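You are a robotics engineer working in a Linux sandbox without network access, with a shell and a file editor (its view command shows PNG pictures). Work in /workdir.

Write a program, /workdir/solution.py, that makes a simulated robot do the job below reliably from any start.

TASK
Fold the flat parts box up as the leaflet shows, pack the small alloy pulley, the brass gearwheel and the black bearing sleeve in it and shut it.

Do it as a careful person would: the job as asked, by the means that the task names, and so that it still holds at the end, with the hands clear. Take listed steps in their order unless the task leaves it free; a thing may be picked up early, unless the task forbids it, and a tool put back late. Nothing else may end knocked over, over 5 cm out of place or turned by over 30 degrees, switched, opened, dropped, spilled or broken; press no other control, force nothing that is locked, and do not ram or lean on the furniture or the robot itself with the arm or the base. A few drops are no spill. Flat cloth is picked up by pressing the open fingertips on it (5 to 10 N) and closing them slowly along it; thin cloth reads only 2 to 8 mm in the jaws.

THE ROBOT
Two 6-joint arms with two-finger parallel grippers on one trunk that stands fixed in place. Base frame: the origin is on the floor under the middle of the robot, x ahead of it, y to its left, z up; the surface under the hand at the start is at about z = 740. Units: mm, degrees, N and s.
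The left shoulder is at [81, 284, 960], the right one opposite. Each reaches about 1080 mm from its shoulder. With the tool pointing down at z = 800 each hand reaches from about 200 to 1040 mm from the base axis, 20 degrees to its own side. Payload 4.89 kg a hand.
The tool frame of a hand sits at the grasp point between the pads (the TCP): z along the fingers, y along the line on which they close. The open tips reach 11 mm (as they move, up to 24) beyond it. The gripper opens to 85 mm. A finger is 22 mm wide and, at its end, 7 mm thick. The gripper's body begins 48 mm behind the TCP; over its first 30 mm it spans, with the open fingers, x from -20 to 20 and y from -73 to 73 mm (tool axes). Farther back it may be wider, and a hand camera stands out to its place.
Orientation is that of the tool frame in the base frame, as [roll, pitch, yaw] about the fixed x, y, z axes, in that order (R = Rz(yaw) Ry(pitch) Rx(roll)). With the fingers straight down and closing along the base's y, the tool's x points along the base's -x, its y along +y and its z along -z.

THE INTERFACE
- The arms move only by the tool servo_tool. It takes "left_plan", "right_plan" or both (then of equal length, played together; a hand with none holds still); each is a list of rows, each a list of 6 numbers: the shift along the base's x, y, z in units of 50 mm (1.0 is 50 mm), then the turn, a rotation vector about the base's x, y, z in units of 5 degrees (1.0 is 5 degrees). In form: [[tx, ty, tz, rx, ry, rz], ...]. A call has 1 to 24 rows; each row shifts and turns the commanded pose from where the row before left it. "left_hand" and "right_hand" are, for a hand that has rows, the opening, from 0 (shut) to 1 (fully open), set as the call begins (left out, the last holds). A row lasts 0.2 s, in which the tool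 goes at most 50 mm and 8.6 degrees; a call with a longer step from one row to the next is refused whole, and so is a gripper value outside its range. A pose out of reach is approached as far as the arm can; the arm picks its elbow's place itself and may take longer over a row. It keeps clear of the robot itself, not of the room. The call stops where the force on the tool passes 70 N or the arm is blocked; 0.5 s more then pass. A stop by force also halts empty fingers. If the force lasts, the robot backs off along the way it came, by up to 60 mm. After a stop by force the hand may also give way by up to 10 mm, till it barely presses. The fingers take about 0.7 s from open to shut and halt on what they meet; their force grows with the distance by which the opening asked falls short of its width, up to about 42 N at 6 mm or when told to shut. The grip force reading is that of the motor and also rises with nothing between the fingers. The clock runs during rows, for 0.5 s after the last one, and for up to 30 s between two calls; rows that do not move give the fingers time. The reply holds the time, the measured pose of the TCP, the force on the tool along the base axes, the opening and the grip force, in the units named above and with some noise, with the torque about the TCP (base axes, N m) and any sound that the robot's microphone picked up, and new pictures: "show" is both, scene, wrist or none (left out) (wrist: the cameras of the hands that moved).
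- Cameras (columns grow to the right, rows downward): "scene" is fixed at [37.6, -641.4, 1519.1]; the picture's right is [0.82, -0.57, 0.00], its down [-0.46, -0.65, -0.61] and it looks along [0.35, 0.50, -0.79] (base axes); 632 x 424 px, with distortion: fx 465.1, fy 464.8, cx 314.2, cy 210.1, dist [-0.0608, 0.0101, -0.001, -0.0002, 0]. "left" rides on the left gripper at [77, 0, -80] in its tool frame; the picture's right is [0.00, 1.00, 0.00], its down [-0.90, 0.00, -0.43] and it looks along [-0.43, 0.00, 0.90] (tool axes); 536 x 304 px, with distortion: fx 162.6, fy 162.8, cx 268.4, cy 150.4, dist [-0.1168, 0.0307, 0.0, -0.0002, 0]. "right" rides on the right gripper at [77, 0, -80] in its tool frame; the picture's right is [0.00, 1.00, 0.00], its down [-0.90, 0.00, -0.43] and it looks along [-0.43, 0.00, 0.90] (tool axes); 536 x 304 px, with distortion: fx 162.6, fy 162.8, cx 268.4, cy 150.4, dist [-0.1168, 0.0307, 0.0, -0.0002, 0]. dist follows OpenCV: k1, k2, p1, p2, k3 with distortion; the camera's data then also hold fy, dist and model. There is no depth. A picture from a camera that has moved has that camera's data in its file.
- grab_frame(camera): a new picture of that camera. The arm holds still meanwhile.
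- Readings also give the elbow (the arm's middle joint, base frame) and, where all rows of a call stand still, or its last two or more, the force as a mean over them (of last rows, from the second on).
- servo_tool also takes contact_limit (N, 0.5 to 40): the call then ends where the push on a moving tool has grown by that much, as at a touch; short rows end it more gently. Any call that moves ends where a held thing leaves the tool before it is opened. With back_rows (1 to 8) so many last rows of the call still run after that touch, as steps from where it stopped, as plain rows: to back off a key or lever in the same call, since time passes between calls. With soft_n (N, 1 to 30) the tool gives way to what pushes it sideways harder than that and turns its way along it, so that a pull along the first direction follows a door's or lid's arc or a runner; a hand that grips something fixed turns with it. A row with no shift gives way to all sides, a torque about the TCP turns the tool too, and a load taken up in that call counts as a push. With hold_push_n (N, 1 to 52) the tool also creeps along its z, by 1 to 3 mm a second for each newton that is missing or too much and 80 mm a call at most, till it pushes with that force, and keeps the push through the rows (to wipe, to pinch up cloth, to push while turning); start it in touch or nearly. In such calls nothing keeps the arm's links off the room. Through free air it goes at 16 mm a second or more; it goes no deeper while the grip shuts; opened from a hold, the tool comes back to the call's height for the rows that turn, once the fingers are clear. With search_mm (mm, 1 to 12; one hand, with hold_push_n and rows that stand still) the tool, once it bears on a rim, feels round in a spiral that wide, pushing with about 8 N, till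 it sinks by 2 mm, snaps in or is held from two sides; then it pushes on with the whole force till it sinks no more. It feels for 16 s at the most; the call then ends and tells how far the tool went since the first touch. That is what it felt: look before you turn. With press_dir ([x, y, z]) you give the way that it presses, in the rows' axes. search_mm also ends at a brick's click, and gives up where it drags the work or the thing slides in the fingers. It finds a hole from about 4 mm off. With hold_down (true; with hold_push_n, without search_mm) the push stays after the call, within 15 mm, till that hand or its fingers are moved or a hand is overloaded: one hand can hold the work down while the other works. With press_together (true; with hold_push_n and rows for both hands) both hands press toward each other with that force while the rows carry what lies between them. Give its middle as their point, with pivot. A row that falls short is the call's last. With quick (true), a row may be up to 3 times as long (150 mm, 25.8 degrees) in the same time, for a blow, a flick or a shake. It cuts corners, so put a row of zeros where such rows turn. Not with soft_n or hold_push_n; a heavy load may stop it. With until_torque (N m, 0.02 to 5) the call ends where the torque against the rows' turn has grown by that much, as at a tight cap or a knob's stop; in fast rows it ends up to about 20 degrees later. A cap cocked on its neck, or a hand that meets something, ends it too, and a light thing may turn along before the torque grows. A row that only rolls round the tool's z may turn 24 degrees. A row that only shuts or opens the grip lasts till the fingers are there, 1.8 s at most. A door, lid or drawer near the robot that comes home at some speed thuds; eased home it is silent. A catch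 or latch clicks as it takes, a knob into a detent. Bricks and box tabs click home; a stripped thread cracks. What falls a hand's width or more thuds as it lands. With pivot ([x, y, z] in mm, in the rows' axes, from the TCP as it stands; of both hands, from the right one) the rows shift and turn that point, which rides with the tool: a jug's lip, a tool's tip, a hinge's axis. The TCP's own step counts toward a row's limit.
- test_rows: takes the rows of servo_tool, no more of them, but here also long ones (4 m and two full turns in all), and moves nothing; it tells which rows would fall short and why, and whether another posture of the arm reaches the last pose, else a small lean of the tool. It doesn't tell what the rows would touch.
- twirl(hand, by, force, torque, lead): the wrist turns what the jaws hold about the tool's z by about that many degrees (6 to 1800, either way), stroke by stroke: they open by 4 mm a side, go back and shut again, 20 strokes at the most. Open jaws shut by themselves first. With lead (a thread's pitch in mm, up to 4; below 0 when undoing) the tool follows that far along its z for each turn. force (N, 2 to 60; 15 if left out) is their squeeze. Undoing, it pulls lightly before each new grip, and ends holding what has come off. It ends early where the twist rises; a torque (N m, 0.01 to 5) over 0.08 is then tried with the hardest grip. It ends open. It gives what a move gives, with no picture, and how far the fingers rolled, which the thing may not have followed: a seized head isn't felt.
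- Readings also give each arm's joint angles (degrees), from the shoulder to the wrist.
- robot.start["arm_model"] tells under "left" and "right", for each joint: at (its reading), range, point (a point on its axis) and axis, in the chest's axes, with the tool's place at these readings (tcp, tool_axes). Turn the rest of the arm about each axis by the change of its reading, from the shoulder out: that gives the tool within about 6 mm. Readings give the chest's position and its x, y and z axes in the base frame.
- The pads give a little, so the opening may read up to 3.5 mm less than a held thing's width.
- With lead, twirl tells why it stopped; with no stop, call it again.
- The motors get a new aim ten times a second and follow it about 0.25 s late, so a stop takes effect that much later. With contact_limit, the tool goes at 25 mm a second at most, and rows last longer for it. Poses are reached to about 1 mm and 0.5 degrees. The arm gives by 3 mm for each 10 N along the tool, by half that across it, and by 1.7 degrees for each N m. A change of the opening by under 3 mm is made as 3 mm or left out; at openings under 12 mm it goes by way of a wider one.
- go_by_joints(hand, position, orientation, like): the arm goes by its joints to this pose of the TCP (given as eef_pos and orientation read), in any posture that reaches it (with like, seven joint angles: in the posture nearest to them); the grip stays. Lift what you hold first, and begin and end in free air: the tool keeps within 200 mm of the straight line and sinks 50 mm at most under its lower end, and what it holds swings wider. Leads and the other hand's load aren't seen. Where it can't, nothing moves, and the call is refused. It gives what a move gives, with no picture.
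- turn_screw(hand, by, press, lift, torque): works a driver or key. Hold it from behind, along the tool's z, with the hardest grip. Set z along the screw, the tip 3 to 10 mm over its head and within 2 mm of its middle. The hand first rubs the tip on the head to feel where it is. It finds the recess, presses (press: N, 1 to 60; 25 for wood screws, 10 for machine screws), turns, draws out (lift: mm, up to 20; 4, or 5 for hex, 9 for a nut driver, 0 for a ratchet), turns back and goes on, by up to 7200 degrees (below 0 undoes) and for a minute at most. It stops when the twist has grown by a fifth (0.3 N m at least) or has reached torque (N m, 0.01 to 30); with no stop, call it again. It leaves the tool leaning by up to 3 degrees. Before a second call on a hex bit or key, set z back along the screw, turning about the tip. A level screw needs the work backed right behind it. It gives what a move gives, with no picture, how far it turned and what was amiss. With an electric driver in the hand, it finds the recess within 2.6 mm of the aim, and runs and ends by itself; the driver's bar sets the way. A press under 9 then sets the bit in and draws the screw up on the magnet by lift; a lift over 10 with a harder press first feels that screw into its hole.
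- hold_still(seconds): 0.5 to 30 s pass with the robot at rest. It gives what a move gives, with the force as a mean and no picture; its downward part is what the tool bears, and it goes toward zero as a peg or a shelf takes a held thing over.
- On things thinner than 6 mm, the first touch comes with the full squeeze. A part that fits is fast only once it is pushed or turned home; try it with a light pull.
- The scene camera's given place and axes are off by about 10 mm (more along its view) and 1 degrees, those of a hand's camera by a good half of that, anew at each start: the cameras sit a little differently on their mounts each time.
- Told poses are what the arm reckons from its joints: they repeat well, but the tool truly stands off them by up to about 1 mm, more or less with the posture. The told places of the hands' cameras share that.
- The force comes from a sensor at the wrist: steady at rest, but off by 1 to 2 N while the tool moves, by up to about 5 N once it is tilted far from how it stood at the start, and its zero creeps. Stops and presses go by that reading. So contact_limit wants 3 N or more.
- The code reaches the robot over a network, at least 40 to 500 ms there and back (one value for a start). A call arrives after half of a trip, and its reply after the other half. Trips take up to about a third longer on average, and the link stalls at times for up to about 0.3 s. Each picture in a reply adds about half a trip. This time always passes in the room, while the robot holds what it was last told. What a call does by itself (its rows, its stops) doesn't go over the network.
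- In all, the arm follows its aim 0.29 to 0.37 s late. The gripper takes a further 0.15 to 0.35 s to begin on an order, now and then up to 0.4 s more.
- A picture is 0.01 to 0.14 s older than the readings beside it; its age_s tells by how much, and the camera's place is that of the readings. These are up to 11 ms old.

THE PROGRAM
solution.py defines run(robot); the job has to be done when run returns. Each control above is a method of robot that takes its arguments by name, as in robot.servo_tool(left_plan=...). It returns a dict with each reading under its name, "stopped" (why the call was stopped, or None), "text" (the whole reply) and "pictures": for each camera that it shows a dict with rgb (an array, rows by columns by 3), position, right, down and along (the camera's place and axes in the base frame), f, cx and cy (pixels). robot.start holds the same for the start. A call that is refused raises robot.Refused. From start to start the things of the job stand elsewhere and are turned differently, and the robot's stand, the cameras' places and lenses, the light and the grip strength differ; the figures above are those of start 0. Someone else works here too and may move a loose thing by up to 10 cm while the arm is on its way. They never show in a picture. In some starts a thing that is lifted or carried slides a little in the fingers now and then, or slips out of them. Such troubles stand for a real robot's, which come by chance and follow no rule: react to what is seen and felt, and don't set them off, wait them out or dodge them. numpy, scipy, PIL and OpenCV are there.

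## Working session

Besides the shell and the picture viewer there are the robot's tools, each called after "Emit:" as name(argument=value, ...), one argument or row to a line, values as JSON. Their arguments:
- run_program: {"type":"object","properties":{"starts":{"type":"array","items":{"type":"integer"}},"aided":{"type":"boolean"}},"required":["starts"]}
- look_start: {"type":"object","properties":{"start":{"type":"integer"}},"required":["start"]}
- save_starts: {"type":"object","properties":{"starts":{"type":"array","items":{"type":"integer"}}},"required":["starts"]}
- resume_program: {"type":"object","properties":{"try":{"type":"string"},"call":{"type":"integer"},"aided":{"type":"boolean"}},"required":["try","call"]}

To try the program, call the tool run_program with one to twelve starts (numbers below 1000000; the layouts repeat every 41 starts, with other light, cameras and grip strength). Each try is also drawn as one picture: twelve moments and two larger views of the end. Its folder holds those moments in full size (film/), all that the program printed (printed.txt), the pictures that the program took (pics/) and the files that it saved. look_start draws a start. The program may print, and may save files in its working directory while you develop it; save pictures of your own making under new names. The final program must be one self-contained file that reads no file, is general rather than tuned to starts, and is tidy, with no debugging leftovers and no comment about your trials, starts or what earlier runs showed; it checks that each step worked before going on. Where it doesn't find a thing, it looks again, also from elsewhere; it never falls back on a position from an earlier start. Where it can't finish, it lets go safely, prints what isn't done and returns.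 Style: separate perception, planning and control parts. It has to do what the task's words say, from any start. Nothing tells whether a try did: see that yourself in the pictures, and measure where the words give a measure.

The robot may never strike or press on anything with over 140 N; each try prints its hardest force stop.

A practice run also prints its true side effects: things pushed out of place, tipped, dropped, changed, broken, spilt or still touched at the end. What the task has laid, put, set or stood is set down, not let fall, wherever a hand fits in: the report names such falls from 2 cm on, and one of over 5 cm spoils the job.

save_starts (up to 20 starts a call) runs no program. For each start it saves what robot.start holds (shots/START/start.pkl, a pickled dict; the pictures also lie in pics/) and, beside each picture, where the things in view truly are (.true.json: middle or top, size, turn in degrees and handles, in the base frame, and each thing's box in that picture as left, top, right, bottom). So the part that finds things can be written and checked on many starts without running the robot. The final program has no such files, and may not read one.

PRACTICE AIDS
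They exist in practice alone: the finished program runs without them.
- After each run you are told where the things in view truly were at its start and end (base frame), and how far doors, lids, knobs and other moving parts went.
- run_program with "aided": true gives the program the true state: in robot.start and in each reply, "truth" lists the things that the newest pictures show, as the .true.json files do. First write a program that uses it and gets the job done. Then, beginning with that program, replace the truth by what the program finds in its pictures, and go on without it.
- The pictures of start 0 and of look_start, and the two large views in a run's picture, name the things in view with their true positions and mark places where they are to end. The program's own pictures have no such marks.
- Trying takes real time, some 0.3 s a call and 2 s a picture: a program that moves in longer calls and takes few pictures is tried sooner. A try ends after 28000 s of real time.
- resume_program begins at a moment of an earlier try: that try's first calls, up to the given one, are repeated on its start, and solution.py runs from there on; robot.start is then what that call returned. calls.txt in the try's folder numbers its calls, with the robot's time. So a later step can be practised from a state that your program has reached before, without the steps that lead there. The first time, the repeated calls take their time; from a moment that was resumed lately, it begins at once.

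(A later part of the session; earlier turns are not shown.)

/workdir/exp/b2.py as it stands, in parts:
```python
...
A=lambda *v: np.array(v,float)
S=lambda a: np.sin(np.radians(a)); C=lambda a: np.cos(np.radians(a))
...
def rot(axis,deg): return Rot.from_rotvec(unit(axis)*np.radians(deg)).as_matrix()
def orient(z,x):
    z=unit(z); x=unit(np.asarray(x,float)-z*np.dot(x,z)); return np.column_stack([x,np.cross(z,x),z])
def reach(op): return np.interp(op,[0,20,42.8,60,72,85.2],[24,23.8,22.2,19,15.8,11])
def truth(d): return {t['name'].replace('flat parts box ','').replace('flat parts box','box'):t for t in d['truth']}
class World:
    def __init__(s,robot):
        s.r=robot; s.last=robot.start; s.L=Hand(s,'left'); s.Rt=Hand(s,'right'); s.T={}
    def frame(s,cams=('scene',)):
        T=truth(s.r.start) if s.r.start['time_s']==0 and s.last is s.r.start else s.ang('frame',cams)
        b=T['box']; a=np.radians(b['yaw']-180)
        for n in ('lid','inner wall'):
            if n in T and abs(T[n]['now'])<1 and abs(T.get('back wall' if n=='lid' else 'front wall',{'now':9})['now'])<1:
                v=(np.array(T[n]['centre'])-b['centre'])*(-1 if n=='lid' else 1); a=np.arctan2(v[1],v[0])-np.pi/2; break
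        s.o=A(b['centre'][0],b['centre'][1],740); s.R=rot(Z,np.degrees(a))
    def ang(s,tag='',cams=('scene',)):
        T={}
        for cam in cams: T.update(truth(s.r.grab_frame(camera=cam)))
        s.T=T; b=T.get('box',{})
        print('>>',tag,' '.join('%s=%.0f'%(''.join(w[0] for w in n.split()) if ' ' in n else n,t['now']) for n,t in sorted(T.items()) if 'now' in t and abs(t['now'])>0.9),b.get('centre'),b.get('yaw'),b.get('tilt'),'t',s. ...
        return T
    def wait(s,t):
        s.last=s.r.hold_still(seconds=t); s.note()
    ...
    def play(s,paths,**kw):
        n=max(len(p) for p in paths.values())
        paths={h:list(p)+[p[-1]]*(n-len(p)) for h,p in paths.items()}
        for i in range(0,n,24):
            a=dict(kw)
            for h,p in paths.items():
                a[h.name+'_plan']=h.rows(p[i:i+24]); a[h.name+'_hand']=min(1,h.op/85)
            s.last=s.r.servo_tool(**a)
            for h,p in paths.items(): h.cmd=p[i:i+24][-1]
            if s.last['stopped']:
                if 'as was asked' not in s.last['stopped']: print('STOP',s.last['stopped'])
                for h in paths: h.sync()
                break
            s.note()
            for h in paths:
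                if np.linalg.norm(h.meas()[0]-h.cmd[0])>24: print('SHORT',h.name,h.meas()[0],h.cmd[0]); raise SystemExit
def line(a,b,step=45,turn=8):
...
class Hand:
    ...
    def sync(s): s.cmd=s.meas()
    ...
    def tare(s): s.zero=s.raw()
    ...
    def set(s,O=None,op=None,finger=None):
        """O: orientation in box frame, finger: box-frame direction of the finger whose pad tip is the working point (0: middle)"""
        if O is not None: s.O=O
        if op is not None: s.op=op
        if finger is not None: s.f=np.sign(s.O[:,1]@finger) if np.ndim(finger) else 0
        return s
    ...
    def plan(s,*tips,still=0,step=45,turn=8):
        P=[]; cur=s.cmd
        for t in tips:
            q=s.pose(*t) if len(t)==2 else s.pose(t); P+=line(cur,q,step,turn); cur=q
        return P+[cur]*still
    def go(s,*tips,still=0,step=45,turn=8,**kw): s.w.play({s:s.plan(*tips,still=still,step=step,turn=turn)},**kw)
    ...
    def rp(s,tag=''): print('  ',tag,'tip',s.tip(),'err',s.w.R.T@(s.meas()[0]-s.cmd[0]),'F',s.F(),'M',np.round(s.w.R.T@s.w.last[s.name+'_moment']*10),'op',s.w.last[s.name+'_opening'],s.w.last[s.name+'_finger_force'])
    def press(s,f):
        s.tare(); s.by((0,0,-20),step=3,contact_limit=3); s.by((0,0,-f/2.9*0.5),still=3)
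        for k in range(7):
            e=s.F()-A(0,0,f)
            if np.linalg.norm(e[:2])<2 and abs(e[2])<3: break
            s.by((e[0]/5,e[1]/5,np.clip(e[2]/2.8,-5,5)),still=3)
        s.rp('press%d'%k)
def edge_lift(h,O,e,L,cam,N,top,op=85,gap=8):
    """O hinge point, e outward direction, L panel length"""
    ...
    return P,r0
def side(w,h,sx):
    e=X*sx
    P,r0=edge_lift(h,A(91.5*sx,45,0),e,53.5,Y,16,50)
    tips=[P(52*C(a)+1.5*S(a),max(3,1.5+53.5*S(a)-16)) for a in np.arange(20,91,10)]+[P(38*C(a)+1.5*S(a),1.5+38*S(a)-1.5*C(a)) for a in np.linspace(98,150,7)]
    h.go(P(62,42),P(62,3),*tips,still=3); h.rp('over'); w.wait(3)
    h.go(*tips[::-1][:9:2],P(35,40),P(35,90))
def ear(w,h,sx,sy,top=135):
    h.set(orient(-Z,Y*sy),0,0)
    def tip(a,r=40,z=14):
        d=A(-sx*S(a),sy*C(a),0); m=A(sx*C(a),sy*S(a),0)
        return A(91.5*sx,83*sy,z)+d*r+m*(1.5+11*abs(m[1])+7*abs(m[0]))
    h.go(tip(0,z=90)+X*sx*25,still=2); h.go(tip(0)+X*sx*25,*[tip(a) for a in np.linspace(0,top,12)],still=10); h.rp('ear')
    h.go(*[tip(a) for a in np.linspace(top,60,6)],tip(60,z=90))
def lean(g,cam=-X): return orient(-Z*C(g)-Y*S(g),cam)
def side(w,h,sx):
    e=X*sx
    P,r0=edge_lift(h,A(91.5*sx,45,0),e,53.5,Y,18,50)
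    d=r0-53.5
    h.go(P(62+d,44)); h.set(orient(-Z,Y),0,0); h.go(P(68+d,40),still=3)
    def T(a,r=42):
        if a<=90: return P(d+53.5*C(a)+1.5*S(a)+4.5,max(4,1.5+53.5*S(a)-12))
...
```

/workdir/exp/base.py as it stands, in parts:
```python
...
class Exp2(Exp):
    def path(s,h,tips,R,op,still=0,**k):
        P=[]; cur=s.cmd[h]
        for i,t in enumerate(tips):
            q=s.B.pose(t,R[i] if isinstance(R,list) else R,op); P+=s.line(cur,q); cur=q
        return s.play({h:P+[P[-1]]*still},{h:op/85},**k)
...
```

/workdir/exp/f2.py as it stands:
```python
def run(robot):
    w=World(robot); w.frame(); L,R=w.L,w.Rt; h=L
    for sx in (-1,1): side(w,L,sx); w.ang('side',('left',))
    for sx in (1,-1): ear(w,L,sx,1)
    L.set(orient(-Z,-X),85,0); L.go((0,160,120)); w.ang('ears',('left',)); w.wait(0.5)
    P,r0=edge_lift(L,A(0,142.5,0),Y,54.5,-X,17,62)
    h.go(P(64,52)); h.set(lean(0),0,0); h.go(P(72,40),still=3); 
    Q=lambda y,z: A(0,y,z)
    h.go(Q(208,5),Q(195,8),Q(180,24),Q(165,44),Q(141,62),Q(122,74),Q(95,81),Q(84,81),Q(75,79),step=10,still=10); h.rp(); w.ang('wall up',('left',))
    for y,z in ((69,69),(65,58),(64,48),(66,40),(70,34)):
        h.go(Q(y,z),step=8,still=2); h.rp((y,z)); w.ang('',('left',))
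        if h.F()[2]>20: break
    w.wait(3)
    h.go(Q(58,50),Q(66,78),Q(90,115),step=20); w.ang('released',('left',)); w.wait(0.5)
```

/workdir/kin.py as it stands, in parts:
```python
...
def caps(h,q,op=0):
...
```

Emit:
resume_program(
  try="018_start1",
  call=6,
  aided=true,
)

```text
start 1: the program ran to its end; ended at 143 s after 58 calls; force stops 1, the hardest at 70 N; side effects: none; picture: runs/028_start1/film.png
truly, at the start (base frame, mm): flat parts box middle [430.0, -211.0, 741.0], turned 179.0 degrees; small alloy pulley middle [574.0, 94.0, 748.0], turned -22.0 degrees; flat parts box inside top [430.0, -212.0, 743.0], turned 179.0 degrees; brass gearwheel middle [469.0, 100.0, 748.0], turned 33.0 degrees; black bearing sleeve middle [558.0, 176.0, 748.0], turned -41.0 degrees; flat parts box left back ear middle [546.0, -326.0, 741.0], turned to 0.0 degrees (shut 90.0, open 0.0); flat parts box left side middle [549.0, -213.0, 741.0], turned to 0.0 degrees (shut 90.0, open 0.0); leaflet middle [789.0, -98.0, 873.0], turned -84.0 degrees; flat parts box left lid wing middle [533.0, -438.0, 741.0], turned to 0.0 degrees (shut 90.0, open 0.0); flat parts box back wall middle [428.0, -324.0, 741.0], turned to -0.0 degrees (shut 90.0, open 0.0); flat parts box left front ear middle [551.0, -101.0, 741.0], turned to -0.0 degrees (shut 90.0, open 0.0); flat parts box lid middle [426.0, -432.0, 741.0], turned to 0.0 degrees (shut 90.0, open 0.0); flat parts box front wall middle [433.0, -97.0, 741.0], turned to -0.0 degrees (shut 90.0, open 0.0); flat parts box wall top middle [434.0, -67.0, 741.0], turned to -0.0 degrees (shut 90.0, open 0.0); flat parts box inner wall middle [434.0, -38.0, 741.0], turned to -0.0 degrees (shut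 90.0, open 0.0); flat parts box right back ear middle [310.0, -321.0, 741.0], turned to 0.0 degrees (shut 90.0, open 0.0)
truly, at the end (base frame, mm): flat parts box middle [398.0, -251.0, 742.0], turned -172.0 degrees; small alloy pulley middle [574.0, 94.0, 748.0], turned -22.0 degrees; flat parts box inside top [398.0, -253.0, 743.0], turned -172.0 degrees; brass gearwheel middle [469.0, 100.0, 748.0], turned 33.0 degrees; black bearing sleeve middle [558.0, 176.0, 748.0], turned -41.0 degrees; flat parts box left side middle [489.0, -239.0, 768.0], turned to 90.5 degrees (shut 90.0, open 0.0); flat parts box back wall middle [414.0, -363.0, 742.0], turned to -0.1 degrees (shut 90.0, open 0.0); flat parts box left back ear middle [518.0, -344.0, 768.0], turned to -30.9 degrees (shut 90.0, open 0.0); flat parts box left front ear middle [471.0, -127.0, 768.0], turned to 4.0 degrees (shut 90.0, open 0.0); flat parts box right side middle [308.0, -264.0, 768.0], turned to 91.5 degrees (shut 90.0, open 0.0); flat parts box front wall middle [383.0, -139.0, 742.0], turned to 0.8 degrees (shut 90.0, open 0.0); flat parts box wall top middle [378.0, -109.0, 742.0], turned to 1.2 degrees (shut 90.0, open 0.0); flat parts box inner wall middle [374.0, -80.0, 744.0], turned to 0.6 degrees (shut 90.0, open 0.0); flat parts box right back ear middle [305.0, -372.0, 769.0], turned to -37.2 degrees (shut 90.0, open 0.0); flat parts box right front ear middle [276.0, -160.0, 768.0], turned to -37.1 degrees (shut 90.0, open 0.0); flat parts box lid middle [429.0, -470.0, 741.0], turned to 0.1 degrees (shut 90.0, open 0.0)
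truly, parts that move: flat parts box left back ear turns from 90 (shut) to 0 (open) degrees: 0 at the start, -61.3 to 0.2 on the way, -30.9 at the end; flat parts box left side turns from 90 (shut) to 0 (open) degrees: 0 at the start, 0 to 155.7 on the way, 90.5 at the end; flat parts box left lid wing turns from 90 (shut) to 0 (open) degrees: 0 at the start, 0 to 0 on the way, -0 at the end; flat parts box back wall turns from 90 (shut) to 0 (open) degrees: -0 at the start, -0.1 to 0.3 on the way, -0.1 at the end; flat parts box left front ear turns from 90 (shut) to 0 (open) degrees: -0 at the start, -61.3 to 28.2 on the way, 4 at the end; flat parts box lid turns from 90 (shut) to 0 (open) degrees: 0 at the start, -0.3 to 0.1 on the way, 0.1 at the end; flat parts box front wall turns from 90 (shut) to 0 (open) degrees: -0 at the start, -0.1 to 0.9 on the way, 0.8 at the end; flat parts box wall top turns from 90 (shut) to 0 (open) degrees: -0 at the start, -0 to 1.3 on the way, 1.2 at the end
s=92 wt=1 [398.0, -251.0, 742.0] -172.0 0 t 97.8
TEXT ['stops so far: 1, the hardest at 70 N']
TEXT ['stops so far: 1, the hardest at 70 N']
TEXT ['stops so far: 1, the hardest at 70 N']
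   table tip [  0.3 205.5  -0.3] err [0.2 0.3 1.6] F [-1.1  0.5  3.2] M [2. 0. 0.] op 85.1 0.1
TEXT ['stops so far: 1, the hardest at 70 N']
   edge tip [  0.3 193.4  -0.1] err [0.3 0.2 1. ] F [-1.2  1.9  3.5] M [1. 0. 0.] op 85.1 0.3
TEXT ['stops so far: 1, the hardest at 70 N']
   load tip [  0.6 188.8  -0.2] err [0.6 1.1 0.8] F [-0.7  3.1  3.6] M [1. 1. 0.] op 85.1 0.4
TEXT ['stops so far: 1, the hardest at 70 N']
   top tip [  0.7 163.6  39.8] err [ 0.6 -0.1 -0.4] F [-0.4  0.9 -0.1] M [-1.  1.  0.] op 85.1 0.0
TEXT ['stops so far: 1, the hardest at 70 N']
TEXT ['stops so far: 1, the hardest at 70 N']
TEXT ['stops so far: 1, the hardest at 70 N']
TEXT ['stops so far: 1, the hardest at 70 N']
    tip [ 0.7 75.4 79.1] err [0.8 0.4 0.1] F [-0.4  0.8  0.3] M [-1.  1.  0.] op 0.0 22.1
>> wall up lbe=-31 lfe=4 ls=90 rbe=-37 rfe=-37 rs=92 wt=1 [398.0, -251.0, 742.0] -172.0 0 t 125.6
TEXT ['stops so far: 1, the hardest at 70 N']
   (69, 69) tip [ 0.9 69.1 68.6] err [ 0.9  0.1 -0.4] F [ 0.1  1.  -0.3] M [-1.  2.  0.] op 0.0 22.8
>>  lbe=-31 lfe=4 ls=90 rbe=-37 rfe=-37 rs=92 wt=1 [398.0, -251.0, 742.0] -172.0 0 t 127.6
TEXT ['stops so far: 1, the hardest at 70 N']
   (65, 58) tip [ 0.9 65.  58.1] err [1.  0.  0.1] F [-0.2  0.4 -0.1] M [-0.  1.  0.] op 0.0 22.6
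>>  lbe=-31 lfe=4 ls=90 rbe=-37 rfe=-37 rs=92 wt=1 [398.0, -251.0, 742.0] -172.0 0 t 129.6
TEXT ['stops so far: 1, the hardest at 70 N']
   (64, 48) tip [ 1.4 64.2 47.5] err [ 1.4  0.2 -0.5] F [-0.8  0.5 -0.3] M [-0.  0. -0.] op 0.0 22.7
>>  lbe=-31 lfe=4 ls=90 rbe=-37 rfe=-37 rs=92 wt=1 [398.0, -251.0, 742.0] -172.0 0 t 131.7
TEXT ['stops so far: 1, the hardest at 70 N']
   (66, 40) tip [ 0.7 66.1 39.6] err [ 0.8  0.1 -0.4] F [-0.2  0.8 -0.1] M [-1.  1.  0.] op 0.0 22.7
>>  lbe=-31 lfe=4 ls=90 rbe=-37 rfe=-37 rs=92 wt=1 [398.0, -251.0, 742.0] -172.0 0 t 133.7
TEXT ['stops so far: 1, the hardest at 70 N']
   (70, 34) tip [ 1.1 70.3 34.4] err [1.2 0.3 0.4] F [-0.3  0.8 -0.3] M [-1.  1.  0.] op 0.0 22.5
>>  lbe=-31 lfe=4 ls=90 rbe=-37 rfe=-37 rs=92 wt=1 [398.0, -251.0, 742.0] -172.0 0 t 135.5
TEXT ['stops so far: 1, the hardest at 70 N']
TEXT ['stops so far: 1, the hardest at 70 N']
>> released lbe=-31 lfe=4 ls=90 rbe=-37 rfe=-37 rs=92 wt=1 [398.0, -251.0, 742.0] -172.0 0 t 141.6
TEXT ['stops so far: 1, the hardest at 70 N']
```

```bash
cd /workdir && grep -v "^TEXT" runs/028_start1/printed.txt | head -20 | cut -c1-220
```

```text
>> frame  [431.0, -211.0, 741.0] 179.0 0 t 12.9
   table tip [-153.    45.2   -0.4] err [ 0.1 -0.   1.6] F [0.3 0.9 4.6] M [ 1.  3. -0.] op 85.1 0.1
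   edge tip [-144.8   45.2   -0.2] err [-3.4  0.1  0.4] F [-10.   -0.2   4. ] M [-0.  2.  0.] op 85.5 0.2
   load tip [-144.2   45.5    0. ] err [-5.1  0.3  0.4] F [-15.4  -0.6   5. ] M [-0.  4.  0.] op 85.5 0.9
   top tip [-126.2   46.1   37.7] err [-3.9  0.7  0.5] F [-11.6   2.1   6.2] M [ 0.  4. -1.] op 85.5 0.3
   over tip [-59.9  44.5  20.3] err [-3.8 -0.5  5.8] F [-16.4   3.5  19.3] M [0. 3. 0.] op 0.0 21.9
>> side rbe=-37 rfe=-37 rs=92 [432.0, -211.0, 741.0] 178.0 0 t 43.9
   table tip [153.5  45.   -0.4] err [0.2 0.  1.6] F [-0.7 -1.   3.5] M [-0. -1.  0.] op 85.5 1.2
   edge tip [145.5  45.   -0.1] err [ 4.2 -0.1  1. ] F [8.2 0.4 1. ] M [ 0. -1. -0.] op 85.5 1.6
   load tip [144.3  45.7   0.2] err [4.6 0.6 1.3] F [11.  -0.2  0. ] M [ 0. -1. -0.] op 85.5 0.8
   top tip [122.7  45.   36.6] err [ 0.4 -0.1 -0. ] F [ 0.9 -0.5  0.3] M [0. 1. 0.] op 85.1 0.1
   over tip [60.5 44.5 22.7] err [ 3.7 -0.4  8.2] F [ 7.2  2.3 18.4] M [ 0.  0. -0.] op 0.0 21.1
>> side lbe=-31 lfe=-31 ls=90 rbe=-37 rfe=-37 rs=92 [430.0, -211.0, 741.0] 179.0 0 t 74.2
STOP stopped in row 15 (left hand): the force on the tool passed its limit at 70 N (the readings are from after the stop); the commanded pose is now the measured one
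   ear tip [ 61.  104.   20.4] err [0. 0. 0.] F [4.7 2.  0.9] M [-2.  2. -0.] op 1.7 0.0
>> ear lbe=-31 lfe=28 ls=94 rbe=-37 rfe=-37 rs=92 wt=1 [412.0, -239.0, 741.0] -174.0 0 t 78.1
   ear tip [-58.4  56.9  12.2] err [-0.1 -0.8  0.2] F [-0.  -0.6 -0.2] M [-0.  2. -0.] op 0.0 0.0
>> ear lbe=-31 lfe=4 ls=90 rbe=-37 rfe=-37 rs=92 wt=1 [398.0, -251.0, 742.0] -172.0 0 t 89.2
>> ears lbe=-31 lfe=4 ls=90 rbe=-37 rfe=-37 rs=92 wt=1 [398.0, -251.0, 742.0] -172.0 0 t 97.8
   table tip [  0.3 205.5  -0.3] err [0.2 0.3 1.6] F [-1.1  0.5  3.2] M [2. 0. 0.] op 85.1 0.1
```

View /workdir/runs/028_start1/film.png

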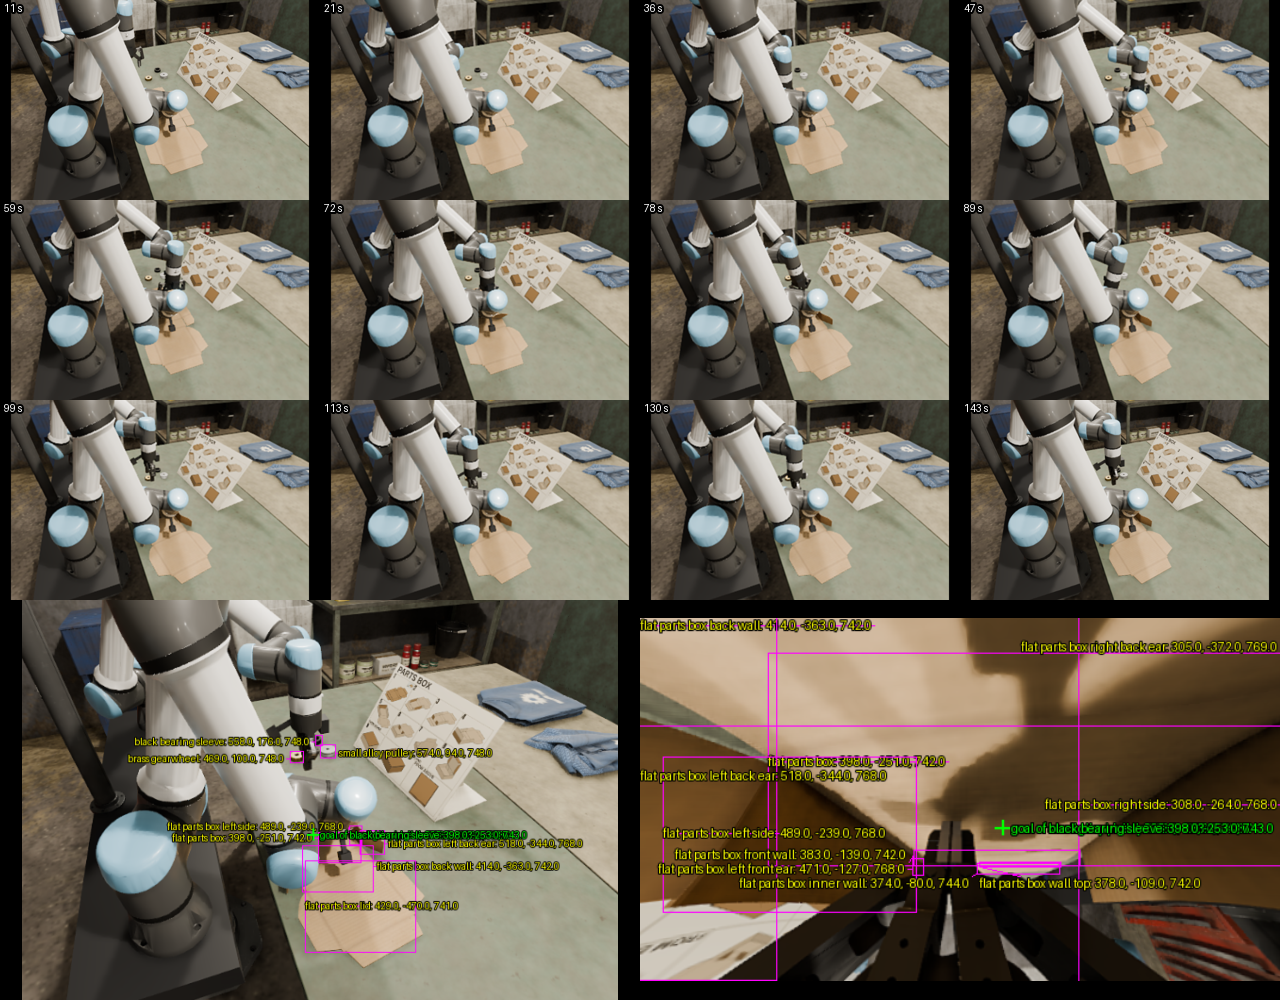

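```bash
cd /workdir && cat > t1.py <<'EOF'
import sys; sys.path.insert(0,'exp')
from b2 import *; import kin
def pose(o,yaw,tip,R,op):
    B=rot(Z,yaw); Q=B@R; return np.r_[o,740]+B@np.array(tip,float)-Q[:,2]*reach(op),Q
H=orient((0,S(35),-C(35)),-Y); hy=-15; wy=25
Hh=((0,hy,5),H,0)
V=orient(-Z,Y); V2=lean(10,Y)
cases={
 'lift near':(Hh,((-84,wy,38),V,85)),
 'lift far':(Hh,((84,wy,38),V,85)),
 'over near':(Hh,((-55,wy+15,20),V2,0)),
 'over far':(Hh,((55,wy+15,20),V2,0)),
 'ear near':(Hh,((-55,60,12),orient((-S(12),-S(9),-1),Y),0)),
 'ear far':(Hh,((55,60,12),orient((S(12),-S(9),-1),Y),0)),
 'inner':(Hh,((0,62,45),lean(0),0)),
 'pinch':(Hh,((0,70,30),lean(5),35)),
}
for o,yaw in (((430,-211),0),((430,-100),0),((430,-150),-15),((430,-150),20),((520,-150),20)):
    print(o,yaw,end=': ')
    for n,(r,l) in cases.items():
        qr,a=kin.ik('right',*pose(o,yaw,*r)); ql,b=kin.ik('left',*pose(o,yaw,*l))
        A_,B_=kin.caps('right',qr,r[2]),kin.caps('left',ql,l[2]); g=kin.gap(A_,B_)
        print(n,'%.0f %s-%s'%g,end='; ')
    print()
EOF
python3 t1.py
python3 - <<'EOF'
s=open('/workdir/exp/b2.py').read()
i=s.rindex('def side(')
s=s[:i]+'''def side(w,h,sx):
    e=X*sx
    P0,r0=edge_lift(h,A(91.5*sx,25,0),e,53.5,Y,18,50)
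    d=r0-53.5
    P=lambda r,z: P0(r,z)+Y*15
    h.go(P0(62+d,44)); h.set(lean(10,Y),0,0); h.go(P(68+d,40),still=3)
    def T(a,r=42):
        if a<=90: return P(d+53.5*C(a)+1.5*S(a)+4.5,max(5,1.5+53.5*S(a)-12))
        return P(d+r*C(a)+1.5*S(a)+4.5,3.4+r*S(a)-1.5*C(a))
    h.go(P(66+d,5),*[T(a) for a in list(range(20,141,12))+[148,156,163]],still=2); h.rp('over'); w.wait(5)
    h.go(*[T(a) for a in range(150,69,-20)],P(25,90))
def ear(w,h,sx,sy,top=144):
    h.set(orient(-Z,Y*sy),0,0)
    def tip(a,r=42,z=13,g=15):
        d=A(-sx*S(a),sy*C(a),0); m=A(sx*C(a),sy*S(a),0)
        return A(91.5*sx,83*sy,z)+d*r+m*(1.5+11*abs(m[1])+5*abs(m[0])),orient(-Z*C(g)-m*S(g),Y*sy)
    p,O=tip(0); p=p+X*sx*38
    h.go((p+Z*80,O),(p,O),*[tip(a) for a in np.linspace(0,top,12)],still=2); h.rp('ear'); w.ang('ear',(h.name,)); w.wait(2)
    h.go(*[tip(a) for a in np.linspace(top,60,5)[1:]],tip(60,z=90))
'''
s=s.replace("if 'as was asked' not in s.last['stopped']: print('STOP',s.last['stopped'])","if 'as was asked' not in s.last['stopped']: print('STOP',s.last['stopped'])\n                if 'its limit' in s.last['stopped']: raise Quit")
s=s.replace("raise SystemExit","raise Quit").replace("class World:","class Quit(Exception): pass\ndef run(robot):\n    w=World(robot)\n    try: main(w,w.L,w.Rt)\n    except Quit: w.ang('quit',('left','right'))\nclass World:")
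open('/workdir/exp/b2.py','w').write(s)
s=open('/workdir/exp/f2.py').read()
s=s.replace("def run(robot):\n    w=World(robot); w.frame(); L,R=w.L,w.Rt; h=L","""def main(w,L,R):
    w.frame(); h=L
    R.set(orient((0,S(35),-C(35)),-Y),0,0); L.set(orient(-Z,Y),85,0)
    w.play({R:R.plan((0,-15,150),(0,-15,18),still=3),L:L.plan((-100,150,200))}); R.press(47)""")
open('/workdir/exp/f2.py','w').write(s)
EOF
cat exp/b2.py exp/f2.py > solution.py
```

```text
(430, -211) 0: lift near 42 f1-f1; lift far 42 f2-f2; over near 62 f1-f1; over far 62 f2-f2; ear near 75 palm-palm; ear far 75 palm-palm; inner 51 palm-link; pinch 56 palm-link; 
(430, -100) 0: lift near 42 f1-f1; lift far 42 f2-f2; over near 62 f1-f1; over far 62 f2-f2; ear near 75 palm-palm; ear far 75 palm-palm; inner 51 palm-link; pinch 56 palm-link; 
(430, -150) -15: lift near 42 f1-f1; lift far 42 f2-f2; over near 62 f1-f1; over far 62 f2-f2; ear near 75 palm-palm; ear far 75 palm-palm; inner 51 palm-link; pinch 56 palm-link; 
(430, -150) 20: lift near 42 f1-f1; lift far 42 f2-f2; over near 62 f1-f1; over far 62 f2-f2; ear near 75 palm-palm; ear far 75 palm-palm; inner 51 palm-link; pinch 56 palm-link; 
(520, -150) 20: lift near 42 f1-f1; lift far 42 f2-f2; over near 62 f1-f1; over far 62 f2-f2; ear near 75 palm-palm; ear far 75 palm-palm; inner 51 palm-link; pinch 56 palm-link; 
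```

Emit:
run_program(
  starts=[1],
  aided=true,
)

```text
start 1: the program ran to its end; ended at 143 s after 63 calls; force stops 0; side effects: parts box is still touched; picture: runs/029_start1/film.png
truly, at the start (base frame, mm): flat parts box middle [430.0, -211.0, 741.0], turned 179.0 degrees; small alloy pulley middle [574.0, 94.0, 748.0], turned -22.0 degrees; flat parts box inside top [430.0, -212.0, 743.0], turned 179.0 degrees; brass gearwheel middle [469.0, 100.0, 748.0], turned 33.0 degrees; black bearing sleeve middle [558.0, 176.0, 748.0], turned -41.0 degrees; flat parts box left back ear middle [546.0, -326.0, 741.0], turned to 0.0 degrees (shut 90.0, open 0.0); flat parts box left side middle [549.0, -213.0, 741.0], turned to 0.0 degrees (shut 90.0, open 0.0); leaflet middle [789.0, -98.0, 873.0], turned -84.0 degrees; flat parts box left lid wing middle [533.0, -438.0, 741.0], turned to 0.0 degrees (shut 90.0, open 0.0); flat parts box back wall middle [428.0, -324.0, 741.0], turned to -0.0 degrees (shut 90.0, open 0.0); flat parts box left front ear middle [551.0, -101.0, 741.0], turned to -0.0 degrees (shut 90.0, open 0.0); flat parts box lid middle [426.0, -432.0, 741.0], turned to 0.0 degrees (shut 90.0, open 0.0); flat parts box front wall middle [433.0, -97.0, 741.0], turned to -0.0 degrees (shut 90.0, open 0.0); flat parts box wall top middle [434.0, -67.0, 741.0], turned to -0.0 degrees (shut 90.0, open 0.0); flat parts box inner wall middle [434.0, -38.0, 741.0], turned to -0.0 degrees (shut 90.0, open 0.0); flat parts box right back ear middle [310.0, -321.0, 741.0], turned to 0.0 degrees (shut 90.0, open 0.0)
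truly, at the end (base frame, mm): flat parts box middle [431.0, -211.0, 741.0], turned 179.0 degrees; small alloy pulley middle [574.0, 94.0, 748.0], turned -22.0 degrees; flat parts box inside top [431.0, -213.0, 743.0], turned 179.0 degrees; brass gearwheel middle [469.0, 100.0, 748.0], turned 33.0 degrees; black bearing sleeve middle [558.0, 176.0, 748.0], turned -41.0 degrees; flat parts box inner wall middle [433.0, -110.0, 807.0], turned to 58.8 degrees (shut 90.0, open 0.0); flat parts box back wall middle [428.0, -324.0, 742.0], turned to 0.3 degrees (shut 90.0, open 0.0); flat parts box left side middle [524.0, -213.0, 768.0], turned to 86.9 degrees (shut 90.0, open 0.0); flat parts box right side middle [338.0, -209.0, 768.0], turned to 86.9 degrees (shut 90.0, open 0.0); flat parts box front wall middle [433.0, -108.0, 762.0], turned to 51.5 degrees (shut 90.0, open 0.0); flat parts box right front ear middle [369.0, -124.0, 770.0], turned to 84.9 degrees (shut 90.0, open 0.0); flat parts box left front ear middle [496.0, -127.0, 770.0], turned to 84.9 degrees (shut 90.0, open 0.0); flat parts box left back ear middle [536.0, -322.0, 767.0], turned to -31.2 degrees (shut 90.0, open 0.0); flat parts box right back ear middle [320.0, -317.0, 767.0], turned to -32.7 degrees (shut 90.0, open 0.0); flat parts box lid middle [426.0, -432.0, 742.0], turned to -0.3 degrees (shut 90.0, open 0.0); flat parts box left lid wing middle [533.0, -438.0, 742.0], turned to -0.0 degrees (shut 90.0, open 0.0)
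truly, parts that move: flat parts box left back ear turns from 90 (shut) to 0 (open) degrees: 0 at the start, -61.8 to 0.1 on the way, -31.2 at the end; flat parts box left side turns from 90 (shut) to 0 (open) degrees: 0 at the start, 0 to 155.9 on the way, 86.9 at the end; flat parts box left lid wing turns from 90 (shut) to 0 (open) degrees: 0 at the start, 0 to 0 on the way, -0 at the end; flat parts box back wall turns from 90 (shut) to 0 (open) degrees: -0 at the start, -0 to 0.3 on the way, 0.3 at the end; flat parts box left front ear turns from 90 (shut) to 0 (open) degrees: -0 at the start, -61.9 to 142.6 on the way, 84.9 at the end; flat parts box lid turns from 90 (shut) to 0 (open) degrees: 0 at the start, -0.3 to 0 on the way, -0.3 at the end; flat parts box front wall turns from 90 (shut) to 0 (open) degrees: -0 at the start, -0.1 to 90.6 on the way, 51.5 at the end; flat parts box wall top turns from 90 (shut) to 0 (open) degrees: -0 at the start, -0.4 to 55 on the way, 28.2 at the end
 0.1 0.9] F [14.1  0.2  1. ] M [-1. -1. -0.] op 85.5 1.3
   top tip [126.2  25.5  39.4] err [3.7 0.2 2.1] F [9.  1.8 4.4] M [ 0. -2.  1.] op 85.5 1.0
   over tip [60.3 39.3 25. ] err [ 3.6 -0.9  8. ] F [ 8.8  2.3 17. ] M [ 1.  0. -1.] op 0.0 20.8
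>> side lbe=-31 lfe=-31 ls=90 rbe=-33 rfe=-33 rs=91 [430.0, -211.0, 741.0] 179.0 0 t 74.5
   ear tip [55.9 55.6 12.3] err [-1.1 -0.6 -0.7] F [-0.4  1.5  0.8] M [-2.  1. -0.] op 0.0 21.4
>> ear lbe=-31 lfe=143 ls=88 rbe=-33 rfe=-33 rs=91 [430.0, -211.0, 741.0] 179.0 0 t 79.4
   ear tip [-57.6  55.   12.1] err [-0.6 -1.2 -0.9] F [0.3 0.4 0.5] M [ 0.  1. -0.] op 0.0 21.2
>> ear lbe=-31 lfe=81 ls=86 rbe=-33 rfe=146 rs=88 [430.0, -211.0, 741.0] 179.0 0 t 89.7
>> ears lbe=-31 lfe=81 ls=86 rbe=-33 rfe=83 rs=87 [430.0, -211.0, 741.0] 179.0 0 t 98.1
   table tip [  0.2 204.7  -0. ] err [ 0.3 -0.4  1.9] F [-0.4 -0.6  3.3] M [2. 0. 0.] op 85.1 0.4
   edge tip [ -0.  197.4  -0.1] err [-0.   4.   0.7] F [ 0.1 12.5  3.6] M [ 2.  1. -0.] op 85.5 0.6
   load tip [ -0.1 197.2  -0.2] err [0.1 5.1 0.4] F [-2.  17.2  4.9] M [3. 1. 0.] op 85.5 0.0
   top tip [ -0.1 168.3  46.9] err [0.  2.3 2.6] F [-0.5  7.3  7.4] M [4. 1. 0.] op 85.5 0.3
    tip [ 0.6 75.2 80. ] err [0.5 0.2 1. ] F [1.  1.  2.2] M [-1.  2.  0.] op 0.0 21.9
>> wall up fw=89 iw=38 lbe=-31 lfe=89 ls=84 rbe=-33 rfe=90 rs=85 wt=6 [431.0, -212.0, 741.0] 179.0 0 t 125.3
   (69, 69) tip [ 0.3 69.1 71.5] err [0.2 0.1 2.5] F [0.2 1.2 5.2] M [-0.  1.  0.] op 0.0 21.6
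>>  fw=90 iw=51 lbe=-31 lfe=91 ls=84 rbe=-33 rfe=90 rs=85 wt=12 [431.0, -212.0, 741.0] 179.0 0 t 127.3
   (65, 58) tip [ 0.5 64.9 61.2] err [ 0.4 -0.1  3.2] F [-0.6  2.6  7.5] M [-0.  1.  0.] op 0.0 18.1
>>  fw=91 iw=70 lbe=-31 lfe=91 ls=84 rbe=-33 rfe=91 rs=85 wt=22 [431.0, -212.0, 741.0] 179.0 0 t 129.3
   (64, 48) tip [ 0.7 62.8 52.1] err [ 0.7 -1.2  4.1] F [-0.2 -0.2  8.9] M [-1.  0.  0.] op 0.0 22.2
>>  fw=91 iw=77 lbe=-31 lfe=93 ls=84 rbe=-33 rfe=92 rs=85 wt=42 [431.0, -212.0, 741.0] 179.0 0 t 131.3
   (66, 40) tip [ 1.1 63.2 46.3] err [ 1.1 -2.7  6.3] F [-0.5 -2.8 14.3] M [0. 2. 0.] op 0.0 21.6
>>  fw=88 iw=90 lbe=-31 lfe=89 ls=85 rbe=-33 rfe=89 rs=85 wt=46 [431.0, -212.0, 741.0] 179.0 0 t 133.3
   (70, 34) tip [ 1.3 64.2 44.5] err [ 1.1 -5.5 10.5] F [ -0.  -12.2  20.2] M [-1.  2.  0.] op 0.0 21.1
>>  fw=88 iw=99 lbe=-31 lfe=89 ls=86 rbe=-33 rfe=89 rs=86 wt=47 [431.0, -211.0, 741.0] 179.0 0 t 135.1
>> released fw=52 iw=59 lbe=-31 lfe=85 ls=87 rbe=-33 rfe=85 rs=87 wt=28 [431.0, -211.0, 741.0] 179.0 0 t 141.2
```

```bash
cd /workdir && tail -1 runs/029_start1/calls.txt; cat > exp/f5.py <<'EOF'
def main(w,L,R):
    w.frame(); h=L; h.tare()
    Q=lambda y,z: A(0,y,z)
    h.set(lean(45),85,Y)
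    h.go(Q(175,100),Q(150,45),Q(130,27),still=2); h.sync(); h.tare()
    h.go(*[Q(86.6+36*C(a)+1.5*S(a),1.5+36*S(a)-1.5*C(a)) for a in (45,55,65,75,82,87)],still=2); h.rp('up'); w.ang('up',('left',))
    for g,z,op in ((38,35,43),(25,33,35),(12,30,27),(0,26,18),(0,22,12)):
        h.set(lean(g),op); h.go(Q(89.3,z),turn=4,step=6,still=2); h.rp(op); w.ang('',('left',))
    w.wait(0.5)
    h.set(op=7,finger=0); h.go(Q(83.3,20),still=3); h.rp(); w.ang('',('left',))
    h.set(op=0); h.go(Q(83.3,20),still=3); h.rp(); w.ang('',('left',))
    w.wait(0.5)
    h.go(Q(83.3,15),step=1,still=3); h.rp(); w.ang('',('left',))
    h.set(op=40); h.go(Q(83.3,20),still=4); h.go(Q(83.3,110)); h.rp(); w.ang('',('left',))
    w.wait(0.5)
EOF
cat exp/b2.py exp/f5.py > solution.py
```

```text
63 142.7 s hold_still
```

Emit:
resume_program(
  try="029_start1",
  call=63,
  aided=true,
)

```text
start 1: the program ran to its end; ended at 180 s after 26 calls; force stops 0; side effects: parts box is still touched; picture: runs/030_start1/film.png
truly, at the start (base frame, mm): flat parts box middle [430.0, -211.0, 741.0], turned 179.0 degrees; small alloy pulley middle [574.0, 94.0, 748.0], turned -22.0 degrees; flat parts box inside top [430.0, -212.0, 743.0], turned 179.0 degrees; brass gearwheel middle [469.0, 100.0, 748.0], turned 33.0 degrees; black bearing sleeve middle [558.0, 176.0, 748.0], turned -41.0 degrees; flat parts box left back ear middle [546.0, -326.0, 741.0], turned to 0.0 degrees (shut 90.0, open 0.0); flat parts box left side middle [549.0, -213.0, 741.0], turned to 0.0 degrees (shut 90.0, open 0.0); leaflet middle [789.0, -98.0, 873.0], turned -84.0 degrees; flat parts box left lid wing middle [533.0, -438.0, 741.0], turned to 0.0 degrees (shut 90.0, open 0.0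); flat parts box back wall middle [428.0, -324.0, 741.0], turned to -0.0 degrees (shut 90.0, open 0.0); flat parts box left front ear middle [551.0, -101.0, 741.0], turned to -0.0 degrees (shut 90.0, open 0.0); flat parts box lid middle [426.0, -432.0, 741.0], turned to 0.0 degrees (shut 90.0, open 0.0); flat parts box front wall middle [433.0, -97.0, 741.0], turned to -0.0 degrees (shut 90.0, open 0.0); flat parts box wall top middle [434.0, -67.0, 741.0], turned to -0.0 degrees (shut 90.0, open 0.0); flat parts box inner wall middle [434.0, -38.0, 741.0], turned to -0.0 degrees (shut 90.0, open 0.0); flat parts box right back ear middle [310.0, -321.0, 741.0], turned to 0.0 degrees (shut 90.0, open 0.0)
truly, at the end (base frame, mm): flat parts box middle [432.0, -203.0, 741.0], turned 179.0 degrees; small alloy pulley middle [574.0, 94.0, 748.0], turned -22.0 degrees; flat parts box inside top [432.0, -205.0, 743.0], turned 179.0 degrees; brass gearwheel middle [469.0, 100.0, 748.0], turned 33.0 degrees; black bearing sleeve middle [558.0, 176.0, 748.0], turned -41.0 degrees; flat parts box inner wall middle [434.0, -107.0, 800.0], turned to 70.2 degrees (shut 90.0, open 0.0); flat parts box back wall middle [429.0, -316.0, 742.0], turned to 0.0 degrees (shut 90.0, open 0.0); flat parts box right side middle [339.0, -201.0, 768.0], turned to 87.9 degrees (shut 90.0, open 0.0); flat parts box left side middle [524.0, -205.0, 768.0], turned to 87.9 degrees (shut 90.0, open 0.0); flat parts box front wall middle [434.0, -100.0, 763.0], turned to 51.9 degrees (shut 90.0, open 0.0); flat parts box left front ear middle [497.0, -119.0, 769.0], turned to 85.7 degrees (shut 90.0, open 0.0); flat parts box right front ear middle [370.0, -116.0, 769.0], turned to 85.7 degrees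 (shut 90.0, open 0.0); flat parts box left back ear middle [537.0, -314.0, 767.0], turned to -31.2 degrees (shut 90.0, open 0.0); flat parts box right back ear middle [321.0, -309.0, 767.0], turned to -32.7 degrees (shut 90.0, open 0.0); flat parts box lid middle [427.0, -424.0, 742.0], turned to -0.0 degrees (shut 90.0, open 0.0); flat parts box right lid wing middle [319.0, -425.0, 742.0], turned to 0.2 degrees (shut 90.0, open 0.0)
truly, parts that move: flat parts box left back ear turns from 90 (shut) to 0 (open) degrees: 0 at the start, -61.8 to 0.1 on the way, -31.2 at the end; flat parts box left side turns from 90 (shut) to 0 (open) degrees: 0 at the start, 0 to 155.9 on the way, 87.9 at the end; flat parts box left lid wing turns from 90 (shut) to 0 (open) degrees: 0 at the start, 0 to 0 on the way, 0 at the end; flat parts box back wall turns from 90 (shut) to 0 (open) degrees: -0 at the start, -0 to 0.3 on the way, 0 at the end; flat parts box left front ear turns from 90 (shut) to 0 (open) degrees: -0 at the start, -61.9 to 142.6 on the way, 85.7 at the end; flat parts box lid turns from 90 (shut) to 0 (open) degrees: 0 at the start, -0.3 to 0 on the way, -0 at the end; flat parts box front wall turns from 90 (shut) to 0 (open) degrees: -0 at the start, -0.1 to 90.6 on the way, 51.9 at the end; flat parts box wall top turns from 90 (shut) to 0 (open) degrees: -0 at the start, -0.4 to 60.7 on the way, 34.3 at the end
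>> frame fw=52 iw=59 lbe=-31 lfe=85 ls=87 rbe=-33 rfe=85 rs=87 wt=28 [431.0, -211.0, 741.0] 179.0 0 t 142.7
   up tip [ 0.1 91.2 37.6] err [0.  1.1 0.2] F [ 0.9  3.2 -0.4] M [-1.  1. -1.] op 85.1 0.2
>> up fw=83 iw=59 lbe=-31 lfe=89 ls=86 rbe=-33 rfe=89 rs=86 wt=28 [431.0, -211.0, 741.0] 179.0 0 t 148.7
   43 tip [-0.1 90.  35.2] err [-0.1  0.4  0.3] F [-0.2  2.   1.4] M [-1. -0. -0.] op 43.6 0.7
>>  fw=85 iw=63 lbe=-31 lfe=89 ls=86 rbe=-33 rfe=89 rs=86 wt=30 [431.0, -211.0, 741.0] 179.0 0 t 151.1
   35 tip [-0.3 89.4 33.1] err [-0.2  0.6 -0. ] F [0.7 1.8 1.6] M [-2.  0. -0.] op 34.0 0.4
>>  fw=86 iw=80 lbe=-31 lfe=89 ls=86 rbe=-33 rfe=89 rs=86 wt=39 [431.0, -211.0, 741.0] 179.0 0 t 153.4
   27 tip [ 0.4 89.9 30.4] err [0.6 0.2 0.5] F [-0.2 -0.7  2.9] M [-1.  0.  0.] op 28.1 0.5
>>  fw=88 iw=95 lbe=-31 lfe=89 ls=86 rbe=-33 rfe=89 rs=86 wt=46 [431.0, -211.0, 741.0] 179.0 0 t 156.4
STOP stopped in row 5 (left hand): the held thing left the tool; the commanded pose is now the measured one
   18 tip [ 1.4 88.2 27.9] err [0. 0. 0.] F [-0.6 -3.   5.5] M [-1.  1. -0.] op 19.1 3.3
>>  fw=89 iw=110 lbe=-31 lfe=90 ls=87 rbe=-33 rfe=90 rs=87 wt=50 [431.0, -211.0, 741.0] 179.0 0 t 159.1
STOP stopped in row 4 (left hand): the held thing left the tool; the commanded pose is now the measured one
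   12 tip [ 0.5 87.8 25.2] err [0. 0. 0.] F [2.7 0.2 8.3] M [-0.  1.  0.] op 10.9 6.4
>>  fw=90 iw=121 lbe=-31 lfe=90 ls=88 rbe=-33 rfe=90 rs=88 wt=55 [431.0, -211.0, 741.0] 179.0 0 t 161.2
    tip [ 0.8 83.5 24.5] err [0.7 0.2 4.5] F [-0.4  0.8  9.4] M [0. 1. 0.] op 9.2 10.0
>>  fw=90 iw=120 lbe=-31 lfe=90 ls=88 rbe=-33 rfe=90 rs=88 wt=59 [431.0, -211.0, 741.0] 179.0 0 t 164.4
    tip [ 0.8 83.5 24.4] err [0.7 0.2 4.3] F [-0.3  0.7  9.2] M [-0.  1.  0.] op 9.2 10.3
>>  fw=90 iw=119 lbe=-31 lfe=90 ls=88 rbe=-33 rfe=90 rs=88 wt=60 [431.0, -211.0, 741.0] 179.0 0 t 171.2
    tip [ 0.9 83.3 21.6] err [0.9 0.  6.5] F [-0.5  2.2 13.9] M [ 1.  3. -0.] op 9.2 27.7
>>  fw=90 iw=119 lbe=-31 lfe=90 ls=88 rbe=-33 rfe=90 rs=88 wt=61 [431.0, -211.0, 741.0] 179.0 0 t 175.3
    tip [  0.6  83.4 110.4] err [0.5 0.1 0.4] F [-0.6  0.1  0.5] M [-0.  0. -0.] op 39.9 0.1
>>  fw=52 iw=70 lbe=-31 lfe=86 ls=88 rbe=-33 rfe=86 rs=88 wt=34 [432.0, -203.0, 741.0] 179.0 0 t 178.7
```

```bash
cd /workdir
cat > t1.py <<'EOF'
import sys; sys.path.insert(0,'exp')
from b2 import *; import kin
def pose(o,yaw,tip,R,op):
    B=rot(Z,yaw); Q=B@R; return np.r_[o,740]+B@np.array(tip,float)-Q[:,2]*reach(op),Q
T=lambda a: np.tan(np.radians(a))
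for xl,gl,xr,gr,gy in ((-40,0,50,0,15),(-30,10,45,10,15),(-30,0,45,10,20),(0,15,55,10,20),(0,0,60,15,20),(40,0,-50,0,15),(30,-10,-45,-10,15),(0,-15,-55,-10,20),(0,0,-60,-15,20)):
  print(xl,gl,xr,gr,gy,end=': ')
  for o,yaw in (((430,-211),0),((430,-100),0),((430,-150),-15),((430,-150),20),((520,-150),20)):
        r=((xr,81,55),orient((-T(gr),T(gy),-1),-Y),0); l=((xl,83,22),orient((T(gl),0,-1),-X),10)
        qr,a=kin.ik('right',*pose(o,yaw,*r)); ql,b=kin.ik('left',*pose(o,yaw,*l))
        A_,B_=kin.caps('right',qr,r[2]),kin.caps('left',ql,l[2]); g=kin.gap(A_,B_)
        print('%.0f %s-%s'%g,end='; ')
  print()
EOF
python3 t1.py; grep -n hold runs/030_start1/calls.txt
```

```text
-40 0 50 0 15: -11 w1-w2; 1 link-palm; 1 link-palm; -30 w1-w2; -33 w1-w2; 
-30 10 45 10 15: 10 w1-w2; 19 link-palm; 19 link-palm; 3 w1-w2; 1 w1-w2; 
-30 0 45 10 20: 3 link-palm; 3 link-palm; 3 link-palm; -11 w1-w2; -14 w1-w2; 
0 15 55 10 20: 11 link-palm; 11 link-palm; 11 link-palm; 11 link-palm; 11 link-palm; 
0 0 60 15 20: -4 link-palm; -4 link-palm; -4 link-palm; -8 w1-w2; -10 w1-w2; 
40 0 -50 0 15: -33 palm-cam; -33 palm-cam; -33 palm-cam; -33 palm-cam; -33 palm-cam; 
30 -10 -45 -10 15: -31 link-cam; -31 link-cam; -31 link-cam; -31 link-cam; -31 link-cam; 
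0 -15 -55 -10 20: -26 palm-cam; -26 palm-cam; -26 palm-cam; -26 palm-cam; -26 palm-cam; 
0 0 -60 -15 20: -31 palm-cam; -31 palm-cam; -31 palm-cam; -31 palm-cam; -31 palm-cam; 
15:15 40.2 s hold_still
26:26 72.2 s hold_still
31:31 82.5 s hold_still
35:35 92.8 s hold_still
39:39 99.7 s hold_still
60:60 139.1 s hold_still
63:63 142.7 s hold_still
78:78 162.8 s hold_still
83:83 172.8 s hold_still
89:89 180.3 s hold_still
```

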